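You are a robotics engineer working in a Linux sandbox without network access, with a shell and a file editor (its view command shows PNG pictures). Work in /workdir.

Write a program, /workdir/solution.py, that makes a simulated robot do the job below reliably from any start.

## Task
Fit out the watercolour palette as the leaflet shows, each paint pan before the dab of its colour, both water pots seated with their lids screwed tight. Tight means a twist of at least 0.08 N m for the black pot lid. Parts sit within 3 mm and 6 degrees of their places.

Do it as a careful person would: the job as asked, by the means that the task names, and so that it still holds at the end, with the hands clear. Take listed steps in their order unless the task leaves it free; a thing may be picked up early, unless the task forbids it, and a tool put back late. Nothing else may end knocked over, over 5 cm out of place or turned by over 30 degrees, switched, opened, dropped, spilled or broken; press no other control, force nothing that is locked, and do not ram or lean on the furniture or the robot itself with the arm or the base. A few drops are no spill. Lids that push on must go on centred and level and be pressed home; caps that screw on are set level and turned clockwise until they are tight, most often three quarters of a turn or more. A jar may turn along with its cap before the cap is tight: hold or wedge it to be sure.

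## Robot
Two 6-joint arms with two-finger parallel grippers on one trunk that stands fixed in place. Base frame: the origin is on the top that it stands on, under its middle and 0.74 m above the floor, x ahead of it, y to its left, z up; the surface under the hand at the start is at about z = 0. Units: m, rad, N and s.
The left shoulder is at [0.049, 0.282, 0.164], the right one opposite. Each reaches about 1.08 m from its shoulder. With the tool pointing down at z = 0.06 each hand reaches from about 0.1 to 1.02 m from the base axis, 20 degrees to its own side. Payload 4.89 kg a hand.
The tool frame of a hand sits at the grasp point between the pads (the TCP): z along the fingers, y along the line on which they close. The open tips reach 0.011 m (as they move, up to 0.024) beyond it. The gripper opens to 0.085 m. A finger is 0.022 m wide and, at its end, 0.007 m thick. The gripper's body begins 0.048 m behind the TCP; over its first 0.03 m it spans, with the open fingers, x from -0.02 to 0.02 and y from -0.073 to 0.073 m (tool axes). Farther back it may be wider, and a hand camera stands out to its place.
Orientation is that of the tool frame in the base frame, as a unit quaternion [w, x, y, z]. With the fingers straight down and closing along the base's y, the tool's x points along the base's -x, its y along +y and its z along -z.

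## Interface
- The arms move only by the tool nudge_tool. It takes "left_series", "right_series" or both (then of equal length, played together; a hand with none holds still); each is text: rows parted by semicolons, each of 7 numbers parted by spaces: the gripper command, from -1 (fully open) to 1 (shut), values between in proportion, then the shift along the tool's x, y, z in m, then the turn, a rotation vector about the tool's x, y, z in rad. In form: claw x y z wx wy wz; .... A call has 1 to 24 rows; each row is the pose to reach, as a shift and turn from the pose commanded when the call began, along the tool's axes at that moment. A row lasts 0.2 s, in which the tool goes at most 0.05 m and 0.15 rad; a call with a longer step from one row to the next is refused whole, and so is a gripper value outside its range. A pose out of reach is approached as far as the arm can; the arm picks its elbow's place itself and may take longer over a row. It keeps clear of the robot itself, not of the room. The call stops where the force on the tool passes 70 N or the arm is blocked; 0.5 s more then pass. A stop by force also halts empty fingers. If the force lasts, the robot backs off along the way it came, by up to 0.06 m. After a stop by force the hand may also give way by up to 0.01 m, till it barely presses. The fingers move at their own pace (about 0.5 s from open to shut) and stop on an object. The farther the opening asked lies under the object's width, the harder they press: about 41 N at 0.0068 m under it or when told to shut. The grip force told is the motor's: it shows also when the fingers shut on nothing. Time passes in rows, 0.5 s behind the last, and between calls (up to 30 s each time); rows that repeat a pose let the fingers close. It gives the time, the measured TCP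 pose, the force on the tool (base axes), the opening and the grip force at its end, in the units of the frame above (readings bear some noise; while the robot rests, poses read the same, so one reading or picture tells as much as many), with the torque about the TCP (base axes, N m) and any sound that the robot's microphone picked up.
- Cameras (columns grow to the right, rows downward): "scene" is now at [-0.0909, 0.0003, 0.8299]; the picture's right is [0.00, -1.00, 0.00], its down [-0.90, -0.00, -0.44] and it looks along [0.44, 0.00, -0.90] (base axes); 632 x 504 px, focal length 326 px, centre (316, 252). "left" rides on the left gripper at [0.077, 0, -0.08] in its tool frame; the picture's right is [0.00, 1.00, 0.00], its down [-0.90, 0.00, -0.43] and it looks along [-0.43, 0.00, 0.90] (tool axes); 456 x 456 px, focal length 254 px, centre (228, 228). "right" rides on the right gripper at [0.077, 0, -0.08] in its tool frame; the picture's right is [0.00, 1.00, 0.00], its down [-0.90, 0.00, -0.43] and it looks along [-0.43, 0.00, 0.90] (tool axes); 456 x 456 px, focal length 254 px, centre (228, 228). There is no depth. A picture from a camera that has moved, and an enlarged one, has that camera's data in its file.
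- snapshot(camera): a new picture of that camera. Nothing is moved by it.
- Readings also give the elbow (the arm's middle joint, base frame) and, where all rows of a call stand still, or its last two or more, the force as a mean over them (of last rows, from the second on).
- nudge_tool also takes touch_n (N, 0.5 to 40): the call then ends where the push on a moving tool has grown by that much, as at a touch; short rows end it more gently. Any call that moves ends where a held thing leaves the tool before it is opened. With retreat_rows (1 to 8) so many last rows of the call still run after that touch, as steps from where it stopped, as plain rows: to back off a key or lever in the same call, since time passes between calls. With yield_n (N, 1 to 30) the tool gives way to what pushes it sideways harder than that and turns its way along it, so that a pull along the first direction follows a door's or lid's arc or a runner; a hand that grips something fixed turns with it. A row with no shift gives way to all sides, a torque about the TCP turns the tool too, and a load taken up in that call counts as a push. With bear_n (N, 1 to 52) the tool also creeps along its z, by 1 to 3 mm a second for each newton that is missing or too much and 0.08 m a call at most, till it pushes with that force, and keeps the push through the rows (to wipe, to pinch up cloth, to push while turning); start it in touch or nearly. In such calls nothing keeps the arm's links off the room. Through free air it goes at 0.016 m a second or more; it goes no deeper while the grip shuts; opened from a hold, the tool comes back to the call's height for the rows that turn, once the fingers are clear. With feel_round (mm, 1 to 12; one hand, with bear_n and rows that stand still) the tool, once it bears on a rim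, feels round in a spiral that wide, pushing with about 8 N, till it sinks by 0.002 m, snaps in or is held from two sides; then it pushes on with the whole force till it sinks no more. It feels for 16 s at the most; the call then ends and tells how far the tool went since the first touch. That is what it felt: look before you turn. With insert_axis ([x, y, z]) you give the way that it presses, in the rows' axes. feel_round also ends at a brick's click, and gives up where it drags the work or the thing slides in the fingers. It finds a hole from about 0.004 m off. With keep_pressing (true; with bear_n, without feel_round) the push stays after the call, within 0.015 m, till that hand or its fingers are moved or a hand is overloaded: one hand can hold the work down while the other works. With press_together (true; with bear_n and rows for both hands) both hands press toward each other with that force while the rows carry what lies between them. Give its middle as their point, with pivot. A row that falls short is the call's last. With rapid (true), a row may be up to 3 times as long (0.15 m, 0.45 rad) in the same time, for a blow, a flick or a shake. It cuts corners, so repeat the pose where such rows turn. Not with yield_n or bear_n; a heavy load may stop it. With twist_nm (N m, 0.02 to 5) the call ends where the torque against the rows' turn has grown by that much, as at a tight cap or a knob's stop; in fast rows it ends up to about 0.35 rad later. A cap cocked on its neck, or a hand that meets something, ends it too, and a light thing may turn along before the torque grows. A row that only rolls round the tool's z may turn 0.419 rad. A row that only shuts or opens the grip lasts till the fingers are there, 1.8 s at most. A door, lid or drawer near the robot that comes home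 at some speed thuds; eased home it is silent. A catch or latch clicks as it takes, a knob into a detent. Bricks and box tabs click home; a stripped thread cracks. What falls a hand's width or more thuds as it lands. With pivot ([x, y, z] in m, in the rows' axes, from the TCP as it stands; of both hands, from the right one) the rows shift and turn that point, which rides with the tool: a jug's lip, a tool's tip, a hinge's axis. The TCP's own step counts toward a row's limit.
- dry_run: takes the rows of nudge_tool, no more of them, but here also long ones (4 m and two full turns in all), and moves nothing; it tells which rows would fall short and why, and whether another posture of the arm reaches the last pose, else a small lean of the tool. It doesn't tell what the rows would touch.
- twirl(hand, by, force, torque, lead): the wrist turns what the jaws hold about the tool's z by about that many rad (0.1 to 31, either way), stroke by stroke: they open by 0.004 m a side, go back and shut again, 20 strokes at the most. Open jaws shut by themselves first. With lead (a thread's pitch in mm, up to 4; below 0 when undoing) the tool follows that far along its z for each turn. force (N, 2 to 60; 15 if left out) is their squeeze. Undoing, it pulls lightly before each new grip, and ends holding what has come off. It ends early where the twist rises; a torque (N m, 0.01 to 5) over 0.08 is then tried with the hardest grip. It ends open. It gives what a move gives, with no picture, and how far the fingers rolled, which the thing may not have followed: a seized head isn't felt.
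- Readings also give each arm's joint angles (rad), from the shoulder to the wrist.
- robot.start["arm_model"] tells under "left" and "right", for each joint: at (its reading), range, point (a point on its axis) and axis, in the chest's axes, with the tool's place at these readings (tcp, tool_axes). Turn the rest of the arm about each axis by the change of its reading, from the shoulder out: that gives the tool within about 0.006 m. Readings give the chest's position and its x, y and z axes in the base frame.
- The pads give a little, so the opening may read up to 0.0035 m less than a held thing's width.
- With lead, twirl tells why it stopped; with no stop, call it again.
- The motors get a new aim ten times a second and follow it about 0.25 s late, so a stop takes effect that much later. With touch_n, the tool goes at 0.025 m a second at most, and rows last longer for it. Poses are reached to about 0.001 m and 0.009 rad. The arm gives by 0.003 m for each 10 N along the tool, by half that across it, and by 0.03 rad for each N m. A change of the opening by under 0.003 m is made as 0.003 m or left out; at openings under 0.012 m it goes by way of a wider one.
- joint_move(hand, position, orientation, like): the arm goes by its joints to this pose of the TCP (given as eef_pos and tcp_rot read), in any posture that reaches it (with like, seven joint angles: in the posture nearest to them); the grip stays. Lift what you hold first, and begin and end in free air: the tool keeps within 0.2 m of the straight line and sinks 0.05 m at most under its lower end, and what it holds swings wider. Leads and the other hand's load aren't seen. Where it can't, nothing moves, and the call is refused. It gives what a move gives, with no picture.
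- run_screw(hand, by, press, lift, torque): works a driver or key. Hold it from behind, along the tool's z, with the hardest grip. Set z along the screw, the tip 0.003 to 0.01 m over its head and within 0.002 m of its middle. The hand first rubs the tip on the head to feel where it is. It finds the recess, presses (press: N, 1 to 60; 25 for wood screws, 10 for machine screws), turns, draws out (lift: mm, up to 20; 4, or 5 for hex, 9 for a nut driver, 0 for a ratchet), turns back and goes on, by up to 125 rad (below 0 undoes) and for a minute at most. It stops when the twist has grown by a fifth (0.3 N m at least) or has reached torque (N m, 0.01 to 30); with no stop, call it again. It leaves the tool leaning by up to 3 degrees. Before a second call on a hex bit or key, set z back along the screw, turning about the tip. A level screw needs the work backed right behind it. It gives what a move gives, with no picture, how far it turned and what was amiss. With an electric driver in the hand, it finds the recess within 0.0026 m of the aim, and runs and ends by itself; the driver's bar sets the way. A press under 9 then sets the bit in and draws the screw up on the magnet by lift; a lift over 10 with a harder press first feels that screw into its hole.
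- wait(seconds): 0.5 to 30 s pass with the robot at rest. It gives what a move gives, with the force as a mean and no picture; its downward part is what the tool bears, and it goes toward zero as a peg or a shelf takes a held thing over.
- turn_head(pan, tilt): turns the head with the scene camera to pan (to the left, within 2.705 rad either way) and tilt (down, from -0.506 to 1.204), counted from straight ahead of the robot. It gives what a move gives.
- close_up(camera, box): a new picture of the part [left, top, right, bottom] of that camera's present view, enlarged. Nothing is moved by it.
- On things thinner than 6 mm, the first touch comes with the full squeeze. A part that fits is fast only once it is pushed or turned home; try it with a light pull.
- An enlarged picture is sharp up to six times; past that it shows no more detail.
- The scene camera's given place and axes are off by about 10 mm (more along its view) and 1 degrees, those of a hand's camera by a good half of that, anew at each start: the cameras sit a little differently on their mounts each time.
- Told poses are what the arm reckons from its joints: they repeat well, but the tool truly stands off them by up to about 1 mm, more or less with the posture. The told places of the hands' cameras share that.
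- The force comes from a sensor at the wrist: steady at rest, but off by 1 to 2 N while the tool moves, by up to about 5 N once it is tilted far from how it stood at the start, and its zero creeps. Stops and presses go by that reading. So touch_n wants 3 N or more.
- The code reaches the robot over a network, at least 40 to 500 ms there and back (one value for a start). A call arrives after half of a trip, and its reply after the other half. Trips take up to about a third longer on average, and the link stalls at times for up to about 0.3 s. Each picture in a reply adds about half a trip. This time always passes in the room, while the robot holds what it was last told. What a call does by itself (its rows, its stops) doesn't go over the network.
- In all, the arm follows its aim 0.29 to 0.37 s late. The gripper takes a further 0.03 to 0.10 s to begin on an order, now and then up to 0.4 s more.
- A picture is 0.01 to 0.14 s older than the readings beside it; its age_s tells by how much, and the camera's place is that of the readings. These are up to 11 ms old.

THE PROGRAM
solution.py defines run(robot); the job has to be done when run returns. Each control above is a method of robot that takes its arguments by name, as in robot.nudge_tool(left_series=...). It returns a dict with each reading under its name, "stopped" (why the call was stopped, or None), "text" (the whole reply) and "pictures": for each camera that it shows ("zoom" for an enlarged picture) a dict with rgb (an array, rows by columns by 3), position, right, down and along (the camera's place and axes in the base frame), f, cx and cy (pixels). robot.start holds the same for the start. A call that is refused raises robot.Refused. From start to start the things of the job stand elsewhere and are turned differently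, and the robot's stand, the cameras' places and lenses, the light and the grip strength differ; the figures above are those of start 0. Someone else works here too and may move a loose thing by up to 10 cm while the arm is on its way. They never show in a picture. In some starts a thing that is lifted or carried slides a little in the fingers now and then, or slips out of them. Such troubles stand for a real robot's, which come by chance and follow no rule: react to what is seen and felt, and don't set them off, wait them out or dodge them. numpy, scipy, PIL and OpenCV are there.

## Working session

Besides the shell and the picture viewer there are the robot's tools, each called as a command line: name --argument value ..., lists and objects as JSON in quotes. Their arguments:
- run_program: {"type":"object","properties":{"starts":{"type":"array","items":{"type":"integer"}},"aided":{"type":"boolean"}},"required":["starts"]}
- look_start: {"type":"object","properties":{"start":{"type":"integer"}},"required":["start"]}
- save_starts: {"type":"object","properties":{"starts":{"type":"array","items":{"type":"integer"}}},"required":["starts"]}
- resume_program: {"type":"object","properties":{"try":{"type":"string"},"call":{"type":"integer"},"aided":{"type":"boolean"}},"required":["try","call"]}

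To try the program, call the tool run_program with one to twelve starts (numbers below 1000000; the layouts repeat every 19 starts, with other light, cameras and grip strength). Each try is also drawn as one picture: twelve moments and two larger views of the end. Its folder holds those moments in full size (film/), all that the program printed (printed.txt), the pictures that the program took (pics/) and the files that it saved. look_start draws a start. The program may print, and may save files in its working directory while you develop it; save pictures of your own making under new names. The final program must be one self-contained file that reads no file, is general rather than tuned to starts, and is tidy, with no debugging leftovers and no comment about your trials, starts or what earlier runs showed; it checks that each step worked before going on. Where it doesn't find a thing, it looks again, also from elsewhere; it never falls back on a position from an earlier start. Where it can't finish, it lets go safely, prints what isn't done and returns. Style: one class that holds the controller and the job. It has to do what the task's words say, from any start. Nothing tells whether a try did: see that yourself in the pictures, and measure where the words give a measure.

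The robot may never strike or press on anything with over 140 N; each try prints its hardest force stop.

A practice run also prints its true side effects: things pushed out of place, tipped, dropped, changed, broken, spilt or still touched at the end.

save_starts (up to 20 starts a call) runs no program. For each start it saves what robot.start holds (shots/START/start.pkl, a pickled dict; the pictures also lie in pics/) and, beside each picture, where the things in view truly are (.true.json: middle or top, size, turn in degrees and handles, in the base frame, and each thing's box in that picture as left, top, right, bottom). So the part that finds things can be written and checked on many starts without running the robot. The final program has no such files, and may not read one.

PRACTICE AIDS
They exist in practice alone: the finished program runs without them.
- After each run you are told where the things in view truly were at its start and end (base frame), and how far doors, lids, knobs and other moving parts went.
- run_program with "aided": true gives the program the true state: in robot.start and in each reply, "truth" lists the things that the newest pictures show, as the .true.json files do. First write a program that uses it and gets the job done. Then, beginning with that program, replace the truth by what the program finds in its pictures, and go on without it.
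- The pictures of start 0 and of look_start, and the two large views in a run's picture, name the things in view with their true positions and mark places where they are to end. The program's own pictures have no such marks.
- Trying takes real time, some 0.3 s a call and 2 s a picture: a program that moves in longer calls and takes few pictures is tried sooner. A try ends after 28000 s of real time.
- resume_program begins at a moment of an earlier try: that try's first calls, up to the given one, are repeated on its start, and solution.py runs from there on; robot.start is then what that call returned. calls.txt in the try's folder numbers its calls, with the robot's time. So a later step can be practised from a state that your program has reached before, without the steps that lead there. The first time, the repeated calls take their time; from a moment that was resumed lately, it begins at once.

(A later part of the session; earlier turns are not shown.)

```bash
cd /workdir; cat src/00_head.py src/10_vision.py src/20_motion.py
```

```text
"""Fits out the watercolour palette: paint pans, water pots, lids, brushes and dishes.

Every part is found by fitting an edge model of it to the pictures. Grasps and
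paths are planned against a height map of what has been found.
"""
import itertools
from functools import partial
from types import SimpleNamespace

import cv2
import numpy as np
from scipy.optimize import least_squares, linear_sum_assignment
from scipy.spatial.transform import Rotation

X, Y, Z = np.eye(3)
NONE = np.zeros(3)
DOWN = np.diag([-1.0, 1.0, -1.0])
TURNED_OVER = np.diag([-1.0, 1.0, -1.0, 1.0])
SIDE = {"left": 1, "right": -1}
OTHER = {"left": "right", "right": "left"}

# The robot.
ARM_BASE = np.array([0.06, 0.42, 0.164])
UPPER_ARM, FOREARM, WRIST_OFFSET, WRIST_LINK, HAND_LENGTH = 0.425, 0.392, 0.134, 0.1, 0.242
ELBOW_LIMIT, ROLL_LIMIT = 2.80, 2.88
FULL_OPENING = 0.085
ROW_SHIFT, ROW_TURN, MAX_ROWS = 0.047, 0.143, 24
ROBOT_FEET = [(0.06, 0.42, 0.08, 0.1), (0.06, -0.42, 0.08, 0.1), (-0.01, 0, 0.06, 0.9)]  # x, y, radius, top
MAST = [((0, 0, 0), (-0.09, 0, 0.8), 0.02), ((-0.01, 0, 0), (-0.01, 0, 0.035), 0.045)]  # two ends and a radius
SELF_MARGIN, WALL_MARGIN = 0.035, 0.012
PARKING = {"left": np.array([0.50, 0.40, 0.40]), "right": np.array([0.55, -0.30, 0.42])}
ROOMY_SPOTS = np.array([[0.38, 0.28, 0], [0.42, 0.02, 0]])  # toward which the left hand makes its detours

# The furnishings. The palette's frame lies in the middle of its top face. Walls rise at the table's far and right edges.
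TABLE_SIZE, WALL_SIDES = (0.850, 1.238), (X, -Y)
TABLE_SPOTS = [np.array([x, y, 0]) for x in (0.22, 0.48) for y in (0.5, 0.2, -0.2, -0.5)]
PALETTE_SIZE, PALETTE_TOP = (0.296, 0.220), 0.020
MAT_SIZE, MAT_TOP = (0.300, 0.260), 0.009
LEAFLET_WIDTH, LEAFLET_SLOPE, LEAFLET_LEAN = 0.420, 0.297, 0.55
PAN_PITCH = 0.033
PAN_PLACES = [(-0.128 + PAN_PITCH * column, 0.072 - 0.060 * row) for row in range(2) for column in range(6)]
DAB_OFFSET = 0.026
POT_PLACES = [(0.112, 0.074), (0.112, 0.004)]
DISH_PLACES = [(0.044, -0.072), (0.110, -0.072)]
BRUSH_PLACES = {"red": (-0.068, -0.052), "blue": (-0.068, -0.088)}
REST_OFFSET, REST_FLOOR, REST_TOP = 0.026, 0.008, 0.016

# The parts: their boxes, and how deep they sit in their places.
SIZE = {
    "pan": np.array([0.021, 0.032, 0.015]),
    "pot": np.array([0.036, 0.036, 0.038]),
    "lid": np.array([0.037, 0.037, 0.015]),
    "dish": np.array([0.050, 0.050, 0.018]),
    "brush": np.array([0.145, 0.012, 0.012]),
}
STOCK = {"pan": 12, "pot": 2, "lid": 2, "dish": 2, "brush": 2}
SEAT_DEPTH = {"pan": 0.005, "pot": 0.009, "dish": 0.004, "brush": -REST_FLOOR}
SEAT_SHIFT, SEAT_SLIDE, SEAT_TURN, SEAT_TILT = 0.0023, 0.0017, np.radians(4.5), np.radians(2.8)
POCKETED = ("pan", "pot", "dish")
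POT_BODY = 0.026
TALLEST_PART = 0.047

# The lids' thread. The twist is what a lid is tightened to, with a margin over the 0.08 N m asked.
THREAD_PITCH, THREAD_TRAVEL, TIGHT_TWIST = 0.003, 0.0048, 0.13
STROKE, STROKE_ROW, LAST_STEP, LAST_STEPS = 2.4, 0.12, 0.04, 15

# Handling. A grip's depth is how far the finger tips reach past the part's middle.
GRIP_DEPTHS = {"pan": (0.005, 0.0025, 0.0007, -0.001, -0.0025, -0.004), "pot": (0.008, 0.005, 0.002, -0.001, -0.004),
               "lid": (0.0035, 0.0015, -0.001, -0.0035), "dish": (0.003, 0.001, -0.001, -0.004), "brush": (0.009, 0.0065, 0.004, 0.002)}
RIM_HEIGHT = {"pan": 0.0022, "pot": 0.003, "lid": 0.0025, "dish": 0.0008}  # a part that bears this high has missed its pocket
SEATING_PUSH = 8
GRIP_PLAY, SQUEEZE, HOVER = 0.009, 0.012, 0.045
MOST_TRIES, ROUNDS = 16, 3

# The leeway of a fit for a thing that stands level: shifts in m, then turns in rad.
LEVEL = (1, 1, 1e-5, 1e-5, 1e-5, 1)

# The height map.
MAP_CORNER, MAP_CELL, MAP_SHAPE = np.array([-0.2, -0.9]), 0.002, (600, 1000)


def unit(vector):
    return vector / np.maximum(np.linalg.norm(vector, axis=-1, keepdims=True), 1e-12)


def turn(vector):
    return Rotation.from_rotvec(vector).as_matrix()


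def turn_vector(matrix):
    return Rotation.from_matrix(matrix).as_rotvec()


def wrap(angle):
    return (angle + np.pi) % (2 * np.pi) - np.pi


def angle_between(first, second):
    return np.arccos(np.clip(np.dot(first, second), -1, 1))


def swing(start, end):
    """The shortest rotation vector that takes one unit vector to another."""
    return unit(np.cross(start, end)) * angle_between(start, end)


def frame(position, rotation=np.eye(3)):
    pose = np.eye(4)
    pose[:3, :3], pose[:3, 3] = rotation, position
    return pose


def inverse(pose):
    return frame(-pose[:3, :3].T @ pose[:3, 3], pose[:3, :3].T)


def shifted(pose, shift):
    return frame(pose[:3, 3] + shift, pose[:3, :3])


def carry(pose, points):
    return np.asarray(points) @ pose[:3, :3].T + pose[:3, 3]


def gap(pose, other):
    """The distance and the angle between two poses."""
    return np.linalg.norm((pose - other)[:3, 3]), np.linalg.norm(turn_vector(pose[:3, :3].T @ other[:3, :3]))


def rod_distances(points, starts, spans):
    """For each of many cases, the distances from some points to some straight lines between two ends."""
    lengths = (spans ** 2).sum(2)[:, None] + 1e-9
    along = points @ spans.transpose(0, 2, 1) - (starts * spans).sum(2)[:, None]
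    direct = (points ** 2).sum(2)[..., None] - 2 * points @ starts.transpose(0, 2, 1) + (starts ** 2).sum(2)[:, None]
    share = np.clip(along / lengths, 0, 1)
    return np.sqrt(np.maximum(direct - share * (2 * along - share * lengths), 0))


def grid(*axes):
    return np.stack(np.meshgrid(*axes, indexing="ij"), -1).reshape(-1, len(axes))


def span(half, step):
    """Evenly spaced values from -half to half."""
    return np.linspace(-half, half, 2 * int(round(half / step)) + 1)


def sample(image, pixels):
    """Bilinear samples of an image at a two-dimensional array of pixels; zero outside it."""
    return cv2.remap(image, np.ascontiguousarray(pixels, np.float32), None, cv2.INTER_LINEAR)


# An edge model is an array with one row for each point on an edge: its place, the
# edge's direction, the normals of the two faces that meet there, the direction of its
# brighter side where that is known, and a radius. With a radius, the point lies on the
# axis of something round and stands for its outline.

def edge_line(start, end, step, face=NONE, other_face=NONE, bright=NONE):
    start, end = np.array(start, float), np.array(end, float)
    count = max(2, round(np.linalg.norm(end - start) / step))
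    points = start + np.outer((np.arange(count) + 0.5) / count, end - start)
    return np.c_[points, np.tile(np.r_[unit(end - start), face, other_face, bright, 0], (count, 1))]


def edge_rectangle(middle, size, step, face=Z, wall=0, bright=0):
    """A level rectangle. Wall and bright count outward; a wall of 0 is a flat mark."""
    edges = []
    for out, along in ((X, Y), (-X, Y), (Y, X), (-Y, X)):
        centre, half = np.array(middle) + out * np.r_[size, 0] / 2, along * np.r_[size, 0] / 2
        edges.append(edge_line(centre - half, centre + half, step, face, wall * out if wall else face, bright * out))
    return np.vstack(edges)


def edge_oval(middle, radii, count, face=Z, wall=0, bright=0):
    angles = (np.arange(count) + 0.5) * 2 * np.pi / count
    radii = np.r_[np.broadcast_to(radii, 2), 0]
    out = np.c_[np.cos(angles), np.sin(angles), np.zeros(count)]
    faces = np.tile(face, (count, 1))
    return np.c_[middle + out * radii, unit(np.cross(Z, out) * radii), faces,
                 wall * out if wall else faces, bright * out, np.zeros(count)]


def edge_box(size, bottom, top, step):
    edges = [edge_rectangle(top * Z, size, step, Z, 1, -1), edge_rectangle(bottom * Z, size, step, -Z, 1)]
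    for x, y in grid([-1, 1], [-1, 1]):
        corner = np.array([x * size[0], y * size[1], 0]) / 2
        edges.append(edge_line(corner + bottom * Z, corner + top * Z, step, x * X, y * Y))
    return np.vstack(edges)


def edge_round(heights, radii, step):
    """The two outlines of a shape that is round about z."""
    edges = np.vstack([edge_line(heights[0] * Z, heights[-1] * Z, step), edge_line(heights[-1] * Z, heights[0] * Z, step)])
    edges[:, 15] = np.interp(edges[:, 2], heights, radii)
    return edges


def posed(model, pose):
    edges = model.copy()
    edges[:, :15] = (model[:, :15].reshape(-1, 3) @ pose[:3, :3].T).reshape(-1, 15)
    edges[:, :3] += pose[:3, 3]
    return edges


def edge_models():
    palette = [edge_rectangle(NONE, PALETTE_SIZE, 0.006, Z, 1)]
    palette += [edge_rectangle((-0.0455, y + DAB_OFFSET, 0), (0.198, 0.014), 0.005, bright=-1) for _, y in PAN_PLACES[::6]]
    dabs = [edge_oval((x, y + DAB_OFFSET, 0), (0.01233, 0.0053), 14, bright=1) for x, y in PAN_PLACES]
    pockets = [edge_rectangle((x, y, 0), (0.0237, 0.0347), 0.006, bright=1) for x, y in PAN_PLACES]
    pockets += [edge_rectangle((x, y, 0), (0.039, 0.039), 0.004, bright=1) for x, y in POT_PLACES]
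    pockets += [edge_oval((x, y, 0), 0.0264, 40, bright=1) for x, y in DISH_PLACES]
    sheet = edge_rectangle(LEAFLET_SLOPE / 2 * X, (LEAFLET_SLOPE, LEAFLET_WIDTH), 0.008)

    pan = [edge_box(SIZE["pan"][:2], -0.0075, 0.0075, 0.0025),
           edge_rectangle(0.0075 * Z, SIZE["pan"][:2] - 0.002, 0.002, bright=1)]
    pot = [edge_box(SIZE["pot"][:2], -0.019, POT_BODY - 0.019, 0.004), edge_round((0.011, 0.019), (0.015, 0.015), 0.003),
           edge_oval(0.019 * Z, 0.015, 36, bright=-1), edge_oval(0.019 * Z, 0.0124, 36, bright=1)]
    dish = [edge_oval(0.0083 * Z, 0.0249, 60, Z, 1, -1), edge_oval(0.009 * Z, 0.0223, 60, bright=1),
            edge_oval(-0.007 * Z, 0.025, 50, -Z, 1), edge_round((-0.007, 0.008), (0.025, 0.025), 0.003)]
    lid = [edge_oval(0.0079 * Z, 0.0178, 60, Z, 1), edge_oval(-0.0069 * Z, 0.0186, 44, -Z, 1),
           edge_oval(-0.0073 * Z, 0.0154, 30, -Z), edge_round((-0.0075, 0.0065), (0.0189, 0.0189), 0.003)]
    brush = [edge_round((-0.0725, -0.0425, 0.034), (0.0025, 0.006, 0.006), 0.002),
             edge_oval(0.034 * Z, 0.006, 24, NONE, 1), edge_oval(0.0545 * Z, 0.004, 16, NONE, 1),
             edge_oval(-0.0725 * Z, 0.0025, 12, NONE, 1)]
    return {
        "board": np.vstack(palette),
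        "palette": np.vstack(palette + dabs),
        "pockets": np.vstack(palette + dabs + pockets),
        "mat": edge_rectangle(NONE, MAT_SIZE, 0.008, Z, 1, -1),
        "table": edge_rectangle(NONE, TABLE_SIZE, 0.02),
        "leaflet": posed(sheet, frame(0.005 * Z, turn((LEAFLET_LEAN - np.pi / 2) * Y))),
        "pan": np.vstack(pan),
        "pot": np.vstack(pot),
        "dish": np.vstack(dish),
        "lid": np.vstack(lid),
        "brush": posed(np.vstack(brush), frame(NONE, turn(np.pi / 2 * Y))),
    }


class PaletteJob:
    """The controller of both arms and the job that it does with them."""

    def __init__(self, robot):
        self.robot = robot
        self.reading = dict(robot.start)
        self.models = edge_models()
        self.aim = {hand: self.measured(hand) for hand in SIDE}
        self.opening = {hand: FULL_OPENING for hand in SIDE}
        self.mount = {hand: inverse(self.told_camera(robot.start["pictures"][hand])) @ self.aim[hand] for hand in SIDE}
        self.correction = {camera: np.eye(4) for camera in ("left", "right", "scene")}
        self.palette = self.leaflet = None
        self.mats = {}
        self.walls = []
        self.cradles = []
        self.parts = []
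        self.slots = []
        self.stock = dict(STOCK)
        self.load = None
        self.failures = []
        self.phantoms = []
        self.surveyed = []
        self.parked = {hand: True for hand in SIDE}
        self.grips = {kind: self.possible_grips(kind) for kind in SIZE}

    # ----------------------------------------------------------------- pictures

    @staticmethod
    def told_camera(picture):
        axes = np.array([picture["right"], picture["down"], picture["along"]]).T
        return frame(picture["position"], Rotation.from_matrix(axes).as_matrix())

    @staticmethod
    def project(view, points):
        local = (points - view.pose[:3, 3]) @ view.pose[:3, :3]
        return local[..., :2] / np.maximum(local[..., 2:], 1e-3) * view.focal + view.centre

    @staticmethod
    def joined(images, axis):
        """Joins images, evening out their exposures."""
        gains = [1.0]
        for before, after in zip(images, images[1:]):
            gains.append(gains[-1] * np.median((before.take(-1, axis) + 1) / (after.take(0, axis) + 1)))
        return np.concatenate([image * np.float32(gain / np.mean(gains)) for image, gain in zip(images, gains)], axis)

    def make_view(self, camera, pictures):
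        """One view from rows of pictures that adjoin each other."""
        first = pictures[0][0]
        rows = [self.joined([picture["rgb"].astype(np.float32) for picture in row], 1) for row in pictures]
        rgb = self.joined(rows, 0)
        told = self.told_camera(first)
        view = SimpleNamespace(
            camera=camera, told=told, pose=told @ self.correction[camera], focal=first["f"],
            centre=np.array([first["cx"], first["cy"]]) - 0.5, fields={},
            image=cv2.GaussianBlur(rgb, (0, 0), 0.7), clear=np.ones(rgb.shape[:2], np.float32))
        if camera != "scene":
            view.tool = told @ self.mount[camera]
            view.opening = self.reading[f"{camera}_gripper_width"]
        return view

    def photo(self, camera, points=None, tiles=1):
        """A picture of the whole view, or an enlarged one (tiles by tiles) of the given points."""
        if points is None:
            reply = self.robot.snapshot(camera=camera)
            return self.make_view(camera, [[reply["pictures"][camera]]])
        whole = self.robot.start["pictures"][camera]
        told = self.told_camera(whole) if camera == "scene" else self.aim[camera] @ inverse(self.mount[camera])
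        if camera == "scene":
            told = self.head_camera
        lens = SimpleNamespace(pose=told @ self.correction[camera], focal=whole["f"], centre=(whole["cx"], whole["cy"]))
        full = np.array(whole["rgb"].shape[1::-1])
        pixels = np.clip(self.project(lens, points), 0, full)
        share = np.clip((np.ptp(pixels, axis=0) / full).max() / tiles, 1 / 6, 1 / tiles)
        size = (full * share).astype(int)
        corner = np.clip((pixels.min(0) + pixels.max(0) - size * tiles) / 2, 0, full - size * tiles).astype(int)
        boxes = [[np.r_[corner + size * (i, j), corner + size * (i + 1, j + 1)].tolist() for i in range(tiles)] for j in range(tiles)]
        return self.make_view(camera, [[self.robot.close_up(camera=camera, box=box)["pictures"]["zoom"] for box in row] for row in boxes])

    def hide(self, view, points):
        """Marks the outline of a solid that stands in the way as not to be looked at."""
        hull = cv2.convexHull(np.clip(self.project(view, points), -2e4, 2e4).astype(np.int32))
        cv2.fillConvexPoly(view.clear, hull, 0)

    def hide_fingers(self, view):
        half, tip = view.opening / 2, self.tip_length(view.opening)
        for side in (-1, 1):
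            pad = grid([-0.012, 0.012], [half - 0.001, half + 0.009], [tip + 0.001, tip - 0.035])
< truncated lines 327-479 >
...or pose in poses):
            short = turn_vector(step[:3, :3])
            turned = min(short, short - 2 * np.pi * unit(short), key=lambda vector: np.linalg.norm(vector - turned))
            rows.append(np.r_[claw, step[:3, 3], turned])
        return {f"{hand}_series": ";".join(" ".join(f"{value:.5f}" for value in row) for row in rows)}

    def play(self, hand, poses, opening=None, **options):
        """Runs the hand through the poses, one a row. Returns why it was stopped, or None."""
        if opening is not None:
            self.opening[hand] = opening
        poses = list(poses)
        while poses:
            rows = MAX_ROWS
            while max(np.linalg.norm(turn_vector(self.aim[hand][:3, :3].T @ pose[:3, :3])) for pose in poses[:rows]) > 3.0:
                rows -= 1
            now, poses = poses[:rows], poses[rows:]
            reply = self.robot.nudge_tool(**self.series(hand, now, self.opening[hand]), **options)
            self.reading.update(reply)
            short = np.linalg.norm(self.measured(hand)[:3, 3] - now[-1][:3, 3]) > 0.01
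            if reply["stopped"] or short:
                self.aim[hand] = self.measured(hand)
                return reply["stopped"] or "fell short"
            self.aim[hand] = now[-1]
        return None

    def settle(self, hand):
        """Waits until the hand stands still, and counts further moves from where it then is."""
        for _ in range(6):
            before = self.measured(hand)
            self.reading.update(self.robot.wait(seconds=0.5))
            if np.abs(self.measured(hand) - before)[:3].max(0) @ (0.1, 0.1, 0.1, 1) < 0.0008:
                break
        self.aim[hand] = self.measured(hand)

    @staticmethod
    def posture(hand, poses):
        """How the arm stands at a pose, or at each of many, and whether it gets there. Its joints count from its base."""
        side, across, axis = SIDE[hand], poses[..., :3, 0], poses[..., :3, 2]
        wrist = poses[..., :3, 3] - HAND_LENGTH * axis - ARM_BASE * (1, side, 1)
        distance = np.hypot(wrist[..., 0], wrist[..., 1])
        heading = np.arctan2(wrist[..., 1], wrist[..., 0]) + side * np.arcsin(WRIST_OFFSET / np.maximum(distance, WRIST_OFFSET))
        ahead = np.stack([np.cos(heading), np.sin(heading), 0 * heading], -1)
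        link = unit(np.cross(axis, np.cross(Z, ahead)))
        joint = wrist - WRIST_LINK * link
        out, up = (joint * ahead).sum(-1), joint[..., 2]
        bend = np.arccos(np.clip((out ** 2 + up ** 2 - UPPER_ARM ** 2 - FOREARM ** 2) / (2 * UPPER_ARM * FOREARM), -1, 1))
        lean = (np.arctan2(out, up) - np.arctan2(FOREARM * np.sin(bend), UPPER_ARM + FOREARM * np.cos(bend)))[..., None]
        roll = np.arctan2((np.cross(link, across) * axis).sum(-1), -(link * across).sum(-1))
        fine = (distance > WRIST_OFFSET + 0.03) & (0.32 < bend) & (bend < ELBOW_LIMIT) & (np.abs(roll) < ROLL_LIMIT)
        return SimpleNamespace(heading=heading, roll=roll, fine=fine, inward=side * np.cross(ahead, Z), joint=joint, wrist=wrist,
                               elbow=UPPER_ARM * (np.sin(lean) * ahead + np.cos(lean) * Z))

    def limbs(self, hand, poses, opening):
        """The rods that make up an arm from its foot to its finger tips, each as two ends and a radius."""
        arm, base = self.posture(hand, poses), ARM_BASE * (1, SIDE[hand], 1)
        inward, elbow, joint = arm.inward, arm.elbow, arm.joint
        links = [(-0.164 * Z, -0.125 * Z, 0.0755), (-0.1 * Z, 0.02 * Z, 0.06), (0.038 * inward, 0.158 * inward, 0.06),
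                 (0.138 * inward, 0.138 * inward + 0.94 * elbow, 0.05), (elbow + 0.027 * inward, elbow + 0.147 * inward, 0.055),
                 (elbow + 0.007 * inward, joint - 0.127 * inward, 0.038), (joint - 0.147 * inward, joint - 0.007 * inward, 0.04),
                 (joint, arm.wrist, 0.04)]
        crossbars = [(0.072, 0, -0.106, 0.01), (0, 0.037 + 0.27 * opening, -0.062, 0.006),
                     (0, opening / 2 + 0.008, 0, -0.002), (0, opening / 2 + 0.002, 0.026, -0.015)]
        gripper = [(-0.26 * Z, -0.088 * Z, 0.042)] + [((x, -y, z), (x, y, z), radius) for x, y, z, radius in crossbars]
        return ([(base + start, base + end, radius) for start, end, radius in links]
                + [(poses[..., :3, :] @ np.r_[start, 1], poses[..., :3, :] @ np.r_[end, 1], radius) for start, end, radius in gripper])

    def elbow_room(self, hand, poses, opening):
        """For each pose, the arm's spare room toward itself, the mast, the other arm where it is parked, and the walls."""
        own = self.limbs(hand, poses, opening)
        rods = own + MAST + self.limbs(OTHER[hand], frame(PARKING[OTHER[hand]], DOWN), FULL_OPENING)
        starts, ends = (np.stack(np.broadcast_arrays(*(rod[k] for rod in rods)), 1).astype(np.float32) for k in (0, 1))
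        radii, spans = np.float32([rod[2] for rod in rods]), ends - starts
        room = np.full(len(poses), np.inf)
        for index in range(3, len(own)):
            apart = np.r_[:min(index - 2, 6), len(own):len(rods)]
            points = starts[:, [index]] + np.float32(span(0.5, 0.25) + 0.5)[:, None] * spans[:, [index]]
            gaps = rod_distances(points, starts[:, apart], spans[:, apart]) - radii[apart] - SELF_MARGIN
            walls = [(wall.level - points @ wall.outward).min(1) for wall in self.walls]
            room = np.minimum(room, np.min([gaps.min((1, 2))] + walls, axis=0) - radii[index])
        return room

    def bearing(self, hand, pose):
        """The tool's lean and its yaw, the latter counted the way that the wrist can turn."""
        lean = swing(-Z, pose[:3, 2])
        upright = turn(-lean) @ pose[:3, :3] @ DOWN
        yaw = np.arctan2(upright[1, 0], upright[0, 0])
        posture = self.posture(hand, pose)
        near = posture.heading + posture.roll
        return np.r_[lean, near + wrap(yaw - near)]

    def glide(self, hand, start, end, step=ROW_SHIFT):
        """The rows of an eased move that keeps the wrist away from the arm's own base."""
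        bearings = self.bearing(hand, start), self.bearing(hand, end)
        base = ARM_BASE * (1, SIDE[hand], 1)

        def wrist_offset(pose):
            return (pose[:3, 3] - HAND_LENGTH * pose[:3, 2] - base) * (1, 1, 0)

        nearest = min(np.linalg.norm(wrist_offset(start)), np.linalg.norm(wrist_offset(end)), 0.3)

        def at(share):
            bearing = bearings[0] + share * (bearings[1] - bearings[0])
            pose = frame(start[:3, 3] + share * (end[:3, 3] - start[:3, 3]), turn(bearing[:3]) @ turn(bearing[3] * Z) @ DOWN)
            offset = wrist_offset(pose)
            return shifted(pose, unit(offset) * max(0, nearest - np.linalg.norm(offset)))

        rows = max(np.linalg.norm(end[:3, 3] - start[:3, 3]) / step, np.linalg.norm(bearings[1] - bearings[0]) / ROW_TURN)
        for count in itertools.count(int(rows) + 1):
            paces = np.ones(count + 1)
            paces[[0, -1]] = 0.5
            poses = [start] + [at(share) for share in np.cumsum(paces) / paces.sum()]
            moves = [inverse(before) @ after for before, after in zip(poses, poses[1:])]
            if all(np.linalg.norm(move[:3, 3]) < 0.049 and np.trace(move[:3, :3]) > 1 + 2 * np.cos(0.147) for move in moves):
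                return poses[1:]

    def in_reach(self, hand, poses, opening):
        """Asks the robot whether the arm can follow the poses without meeting the robot itself."""
        picks = np.unique(np.linspace(0, len(poses) - 1, min(len(poses), MAX_ROWS)).round().astype(int))
        try:
            reply = self.robot.dry_run(**self.series(hand, [poses[k] for k in picks], opening))
        except self.robot.Refused:
            return False
        return "fall short" not in reply["text"]

    # ------------------------------------------------------------------ the room

    @staticmethod
    def outline(kind):
        """Points whose hull is a part's solid."""
        half = SIZE[kind] / 2
        if kind in ("lid", "dish"):
            return np.vstack([edge_oval(z * Z, half[0], 16)[:, :3] for z in (-half[2], half[2])])
        return grid([-1, 1], [-1, 1], [-1, 1]) * half

    @staticmethod
    def filling(kind):
        """Points spread through a part's box."""
        return grid(*(span(half, min(half, 0.012)) for half in SIZE[kind] / 2))

    @staticmethod
    def cells(points):
        return np.clip(((points[..., :2] - MAP_CORNER.astype(np.float32)) / MAP_CELL).astype(np.int32), 0, np.array(MAP_SHAPE) - 1)

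    def height_map(self, parts):
        """The heights of the furnishings and of the given parts."""
        heights = np.zeros(MAP_SHAPE, np.float32)

        def block(points):
            cells = self.cells(points)
            low, high = cells.min(0), cells.max(0) + 1
            patch = np.zeros(high - low, np.float32)
            cv2.fillConvexPoly(patch, cv2.convexHull((cells - low)[:, ::-1].astype(np.int32)), float(points[:, 2].max()))
            area = heights[low[0]:high[0], low[1]:high[1]]
            np.maximum(area, patch, out=area)

        def slab(pose, x, y, length, width, top):
            block(carry(pose, grid([x - length / 2, x + length / 2], [y - width / 2, y + width / 2], [top])))

        for x, y, radius, top in ROBOT_FEET:
            block(edge_oval((x, y, top), radius, 16)[:, :3])
        for mat in self.mats.values():
            slab(mat, 0, 0, *MAT_SIZE, 0)
        slab(self.palette, 0, 0, *PALETTE_SIZE, 0)
        rests = self.cradles + [self.palette @ frame((x, y, 0)) for x, y in BRUSH_PLACES.values()]
        for rest, way in itertools.product(rests, (-1, 1)):
            slab(rest, way * REST_OFFSET, 0, 0.008, 0.020, REST_TOP)
        depth, top = LEAFLET_SLOPE * np.sin(LEAFLET_LEAN), LEAFLET_SLOPE * np.cos(LEAFLET_LEAN)
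        for share in np.linspace(0, 1, 21):
            slab(self.leaflet, depth, 0, 2 * depth * (1 - share) + 0.02, LEAFLET_WIDTH + 0.02, share * top + 0.015)
        for wall in self.walls:
            slab(frame(wall.level * wall.outward, turn(swing(X, wall.outward))), 0.1, 0, 0.2, 1.8, 2.0)
        for part in parts:
            block(carry(part.pose, self.outline(part.kind)))
        return heights

    def others(self, *parts):
        return [other for other in self.parts if all(other is not part for part in parts)]

    def hand_points(self, opening):
        """Points on the fingers, and points on the rest of the hand, in the tool's frame."""
        half, tip = opening / 2, self.tip_length(opening)
        fingers = [grid(span(0.011, 0.0055), half + np.array([0, 0.004, 0.0075]), tip - np.array([0, 0.007, 0.015, 0.024]))]
        body = [grid(span(0.014, 0.014), half + np.array([0, 0.007, 0.014]), [tip - 0.032]),
                grid(span(0.015, 0.015), half + np.array([0, 0.014, 0.028]), [tip - 0.044]),
                grid(span(0.02, 0.02), [0, 0.02, 0.04, 0.056, 0.073], [-0.048, -0.078]),
                grid([0.04, 0.06, 0.08, 0.098], [0, 0.024], [-0.068, -0.09, -0.115])]
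        body += [edge_oval(z * Z, radius, 12)[:, :3] for z, radius in ((-0.08, 0.04), (-0.13, 0.042), (-0.18, 0.045), (-0.24, 0.06), (-0.29, 0.05))]
        return [np.vstack([points, points * (1, -1, 1)]) for points in (np.vstack(fingers), np.vstack(body))]

    def headroom(self, heights, poses, points):
        """For each pose, how far the points that ride on the tool stay above the height map at the least."""
        poses = np.asarray(poses, np.float32).reshape(-1, 4, 4)
        world = points.astype(np.float32) @ poses[:, :3, :3].transpose(0, 2, 1) + poses[:, None, :3, 3]
        cells = self.cells(world)
        return (world[..., 2] - heights[cells[..., 0], cells[..., 1]]).min(1)

    @staticmethod
    def widened(heights, margin):
        size = 2 * int(round(margin / MAP_CELL)) + 1
        return cv2.dilate(heights, cv2.getStructuringElement(cv2.MORPH_ELLIPSE, (size, size)))

    def routes(self, hand, start, goal, opening, heights, points):
        """Ways up, across and down to the goal that clear the height map, the walls and the robot, the lowest first."""
        heights = self.widened(heights, 0.008)
        if np.linalg.norm((goal - start)[:2, 3]) > 0.03:
            heights = np.maximum(heights, TALLEST_PART)
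        low = min(start[2, 3], goal[2, 3])
        ends = min(self.headroom(heights, [start, goal], points).min(), 0.005) - 0.002
        tightest = min(self.elbow_room(hand, np.array([start, goal]), opening).min(), 0.004) - 0.002
        detours = [(0, None)] + list(itertools.product((0.06, 0.14, 0.3), ROOMY_SPOTS * (1, SIDE[hand], 1)))
        for lift, (detour, spot) in itertools.product((0, 0.01, 0.02, 0.03, 0.045, 0.07, 0.11, 0.17, 0.3), detours):
            stops = [shifted(pose, max(0, low + lift - pose[2, 3]) * Z) for pose in (start, goal)]
            if detour:
                pulls = [(spot - stop[:3, 3]) * (1, 1, 0) for stop in stops]
                stops[1:1] = [shifted(stop, unit(pull) * min(np.linalg.norm(pull), detour)) for stop, pull in zip(stops, pulls)]
            across = [pose for leg in zip(stops, stops[1:]) for pose in self.glide(hand, *leg, step=0.012)]
            if self.headroom(heights, across, points).min() < 0.005:
                continue
            legs = [self.glide(hand, *leg) for leg in zip([start] + stops, stops + [goal]) if not np.allclose(*leg)]
            poses = np.array([pose for leg in legs for pose in leg] + [goal])
            if (self.headroom(heights, poses, points).min() > ends and self.posture(hand, poses).fine.all()
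                    and self.elbow_room(hand, poses, opening).min() > tightest):
                yield poses

    def go(self, hand, goal, opening=None):
        """Takes the hand, with what it holds, to a pose through free air. Returns whether it got there."""
        opening = self.opening[hand] if opening is None else opening
        if not self.posture(hand, goal).fine or self.elbow_room(hand, goal[None], opening)[0] < 0:
            return False
        if not self.parked[OTHER[hand]] and not self.park(OTHER[hand]):
            return False
        return self.travel(hand, goal, opening)

    def travel(self, hand, goal, opening):
        points = self.hand_points(opening) + self.hand_points(self.reading[f"{hand}_gripper_width"])
        if self.load is not None:
            points.append(carry(inverse(self.load.grip), self.filling(self.load.part.kind)))
        heights = self.height_map(self.others(self.load and self.load.part))
        for poses in itertools.islice(self.routes(hand, self.aim[hand], goal, opening, heights, np.vstack(points)), 5):
            if self.in_reach(hand, poses, opening):
                self.parked[hand] = False
                return self.play(hand, poses, opening) is None
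        return False

    def park(self, hand):
        self.parked[hand] = self.travel(hand, frame(PARKING[hand], DOWN), self.opening[hand])
        return self.parked[hand]
```

```bash
cd /workdir; sed -n 58,200p src/10_vision.py; sed -n 1,25p src/20_motion.py
```

```text
    def hide_fingers(self, view):
        half, tip = view.opening / 2, self.tip_length(view.opening)
        for side in (-1, 1):
            pad = grid([-0.012, 0.012], [half - 0.001, half + 0.009], [tip + 0.001, tip - 0.035])
            links = np.vstack([grid([-0.015, 0.015], [half - 0.001, half + 0.016], [tip - 0.03]),
                               grid([-0.02, 0.02], [half - 0.003, half + 0.036], [tip - 0.05]),
                               grid([-0.02, 0.02], [0.008, 0.075], [-0.06])])
            for solid in (pad, links):
                self.hide(view, carry(view.tool, solid * (1, side, 1)))
        self.hide(view, carry(view.tool, grid([-0.022, 0.022], [-0.07, 0.07], [-0.046, -0.07])))
        return view

    # -------------------------------------------------------------- edge models

    def edges_in_sight(self, view, edges):
        """The edges that face the camera, with their pixels and their directions in the picture."""
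        rays = unit(view.pose[:3, 3] - edges[:, :3])
        facing = np.maximum((rays * edges[:, 6:9]).sum(1), (rays * edges[:, 9:12]).sum(1))
        endwise = np.abs((rays * edges[:, 3:6]).sum(1))
        keep = ((facing > 0.12) | (edges[:, 15] > 0)) & (endwise < 0.97)
        edges = edges[keep]
        edges[:, :3] += unit(np.cross(edges[:, 3:6], rays[keep])) * edges[:, 15:]
        pixels = self.project(view, edges[:, :3])
        return edges, pixels, unit(self.project(view, edges[:, :3] + 1e-3 * edges[:, 3:6]) - pixels)

    def match(self, view, model, pose, reach):
        """Looks across each model edge for the picture's edge within reach.

        Returns the model's points, the normals of the planes through the camera and
        the edges found, and how distinct these edges are, from 0 to 1.
        """
        edges, pixels, along = self.edges_in_sight(view, posed(model, pose))
        if len(edges):
            seen = sample(view.clear, pixels[None])[0] > 0.99
            edges, pixels, along = edges[seen], pixels[seen], along[seen]
        if not len(edges):
            return np.zeros((0, 3)), np.zeros((0, 3)), np.zeros(0)
        across = np.c_[-along[:, 1], along[:, 0]]
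        scale = view.focal / np.linalg.norm(edges[:, :3] - view.pose[:3, 3], axis=1)
        radius = np.maximum(reach * scale, 1.0)
        offsets = span(np.ceil(radius.max()) + 2, 0.5)
        ruler = pixels[:, None] + across[:, None] * offsets[:, None]
        sideways = (along * np.clip(0.0004 * scale, 0.8, 3)[:, None])[:, None]
        profile = sum(sample(view.image, ruler + k * sideways) for k in (-1, 0, 1)) / 3
        usable = sample(view.clear, ruler) > 0.99
        change = profile[:, 4:] - profile[:, :-4]
        steepness = np.linalg.norm(change, axis=2)
        contrast = steepness / (profile[:, 2:-2].mean(2) + 25) * (usable[:, 4:] & usable[:, :-4])

        brighter = np.sign(((self.project(view, edges[:, :3] + 1e-3 * edges[:, 12:15]) - pixels) * across).sum(1).round(6))
        brighter[edges[:, 8] < 0.5] = 0
        contrast[brighter[:, None] * change.sum(2) < 0] = 0

        offsets, contrast = offsets[3:-3], contrast[:, 1:-1]
        peak = (steepness[:, 1:-1] >= steepness[:, :-2]) & (steepness[:, 1:-1] > steepness[:, 2:])
        nearness = np.exp(-(offsets / radius[:, None]) ** 2) * (np.abs(offsets) <= radius[:, None] + 0.25)
        distinct = peak * contrast ** 2 / (contrast ** 2 + 0.07 ** 2)
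        rows, best = np.arange(len(edges)), (distinct * contrast ** 0.25 * nearness).argmax(1)
        before, at, after = (steepness[rows, best + k] for k in range(3))
        found = offsets[best] + np.clip(0.25 * (before - after) / np.minimum(before - 2 * at + after, -1e-6), -0.25, 0.25)
        rays = np.c_[(pixels + across * found[:, None] - view.centre) / view.focal, np.ones(len(edges))]
        planes = unit(np.cross(rays, np.c_[along, np.zeros(len(edges))])) @ view.pose[:3, :3].T
        return edges[:, :3], planes, distinct[rows, best] * (nearness[rows, best] > 0)

    def fit(self, model, pose, views, reaches, leeway, axes=np.eye(3)):
        """Draws a model onto the edges in the views.

        Leeway tells how far it may be expected to shift along and turn about the axes.
        """
        start, stiffness = pose, (0.0005 / np.array(leeway, float)) ** 2
        for reach in reaches:
            matches = [self.match(view, model, pose, reach) for view in views]
            points, planes, weights = (np.concatenate(part) for part in zip(*matches))
            levels = np.concatenate([found[1] @ view.pose[:3, 3] for view, found in zip(views, matches)])
            local = carry(inverse(pose), points)
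            for _ in range(3):
                arms = local @ pose[:3, :3].T
                misses = ((arms + pose[:3, 3]) * planes).sum(1) - levels
                slopes = np.c_[planes @ axes, np.cross(arms, planes) @ axes]
                weighted = slopes.T * weights / (1 + (misses / (0.35 * reach)) ** 2)
                strayed = np.r_[(pose[:3, 3] - start[:3, 3]) @ axes, turn_vector(pose[:3, :3] @ start[:3, :3].T) @ axes]
                step = -np.linalg.solve(weighted @ slopes + np.diag(stiffness), weighted @ misses + stiffness * strayed)
                pose = frame(pose[:3, 3] + axes @ step[:3], turn(axes @ step[3:]) @ pose[:3, :3])
        return pose

    def support(self, model, pose, views, reach=0.0006):
        """For each model point in sight, how well the pictures bear it out, from 0 to 1."""
        return np.concatenate([self.match(view, model, pose, reach)[2] for view in views])

    def agreement(self, model, pose, views, reach=0.0006):
        support = self.support(model, pose, views, reach)
        return support.sum() / max(len(support), 25)

    @staticmethod
    def edge_field(view, blur):
        """The edges of a picture as vectors at twice their angle, spread by some pixels."""
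        blur = round(2 * blur + 0.5) / 2
        if blur not in view.fields:
            level = view.image.mean(2, keepdims=True) + 25
            dx, dy = (cv2.Sobel(view.image, -1, k, 1 - k, scale=0.25) / level for k in (1, 0))
            xx, yy, xy = (dx * dx).sum(2), (dy * dy).sum(2), (dx * dy).sum(2)
            field = np.dstack([xx - yy, 2 * xy]) * (view.clear / (xx + yy + 0.12 ** 2))[..., None]
            view.fields[blur] = cv2.GaussianBlur(field, (0, 0), blur)
        return view.fields[blur]

    def search(self, model, poses, shifts, views, blur):
        """Tries a model at each of the poses with each of the shifts.

        Returns the poses with their best shifts, the best of them first.
        """
        found = []
        for pose in poses:
            edges, total, count = posed(model, pose), np.zeros(len(shifts)), 1
            for view in views:
                seen, _, along = self.edges_in_sight(view, edges)
                if len(seen):
                    field = self.edge_field(view, blur * view.focal / np.linalg.norm(pose[:3, 3] - view.pose[:3, 3]))
                    axes = view.pose[:3, :3].astype(np.float32)
                    local = (shifts.astype(np.float32) @ axes)[:, None] + (seen[:, :3] - view.pose[:3, 3]).astype(np.float32) @ axes
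                    pixels = local[..., :2] * (view.focal / local[..., 2:]) + view.centre.astype(np.float32)
                    wanted = np.c_[along[:, 1] ** 2 - along[:, 0] ** 2, -2 * along[:, 0] * along[:, 1]]
                    total += sample(field, pixels).reshape(len(shifts), -1) @ wanted.ravel().astype(np.float32)
                    count += len(seen)
            found.append((total.max() / np.sqrt(count), shifted(pose, shifts[total.argmax()])))
        return [pose for _, pose in sorted(found, key=lambda entry: -entry[0])]

    def find_flat(self, name, middle, extent, yaws, views):
        """Finds a thing that stands level on the table within an extent around the middle."""
        model, guesses = self.models[name], [frame(middle, turn(yaw * Z)) for yaw in yaws]
        shifts = grid(span(0.024, 0.008), span(0.024, 0.008), [0])
        rough = [self.search(model[::3], guesses, block + shifts, views, 0.005)[0]
                 for block in grid(span(extent[0], 0.05), span(extent[1], 0.05), [0])]
        poses = [self.fit(model, pose, views, (0.012, 0.008, 0.005, 0.003), LEVEL) for pose in rough]
        scores = [self.agreement(model, pose, views, 0.002) for pose in poses]
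        return poses[np.argmax(scores)], max(scores)

    def without(self, views, parts):
        """Copies of the views in which the parts are hidden."""
        views = [SimpleNamespace(**{**vars(view), "clear": view.clear.copy(), "fields": {}}) for view in views]
        for view, part in itertools.product(views, parts):
            self.hide(view, carry(part.pose, self.outline(part.kind) * (1 + 0.003 / SIZE[part.kind])))
        return views
    # ------------------------------------------------------------------- motion

    def measured(self, hand):
        w, x, y, z = self.reading[f"{hand}_tcp_rot"]
        return frame(self.reading[f"{hand}_eef_pos"], Rotation.from_quat([x, y, z, w]).as_matrix())

    @staticmethod
    def tip_length(opening):
        """How far the finger tips reach beyond the grasp point."""
        return np.sqrt(0.0575 ** 2 - (opening / 2 - 0.0055) ** 2) - 0.033

    def series(self, hand, poses, opening):
        """The poses as the text of a call, with turns that count on past half a circle."""
        claw, rows, turned = np.clip(1 - 2 * opening / FULL_OPENING, -1, 1), [], NONE
        for step in (inverse(self.aim[hand]) @ pose for pose in poses):
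            short = turn_vector(step[:3, :3])
            turned = min(short, short - 2 * np.pi * unit(short), key=lambda vector: np.linalg.norm(vector - turned))
            rows.append(np.r_[claw, step[:3, 3], turned])
        return {f"{hand}_series": ";".join(" ".join(f"{value:.5f}" for value in row) for row in rows)}

    def play(self, hand, poses, opening=None, **options):
        """Runs the hand through the poses, one a row. Returns why it was stopped, or None."""
        if opening is not None:
            self.opening[hand] = opening
        poses = list(poses)
```

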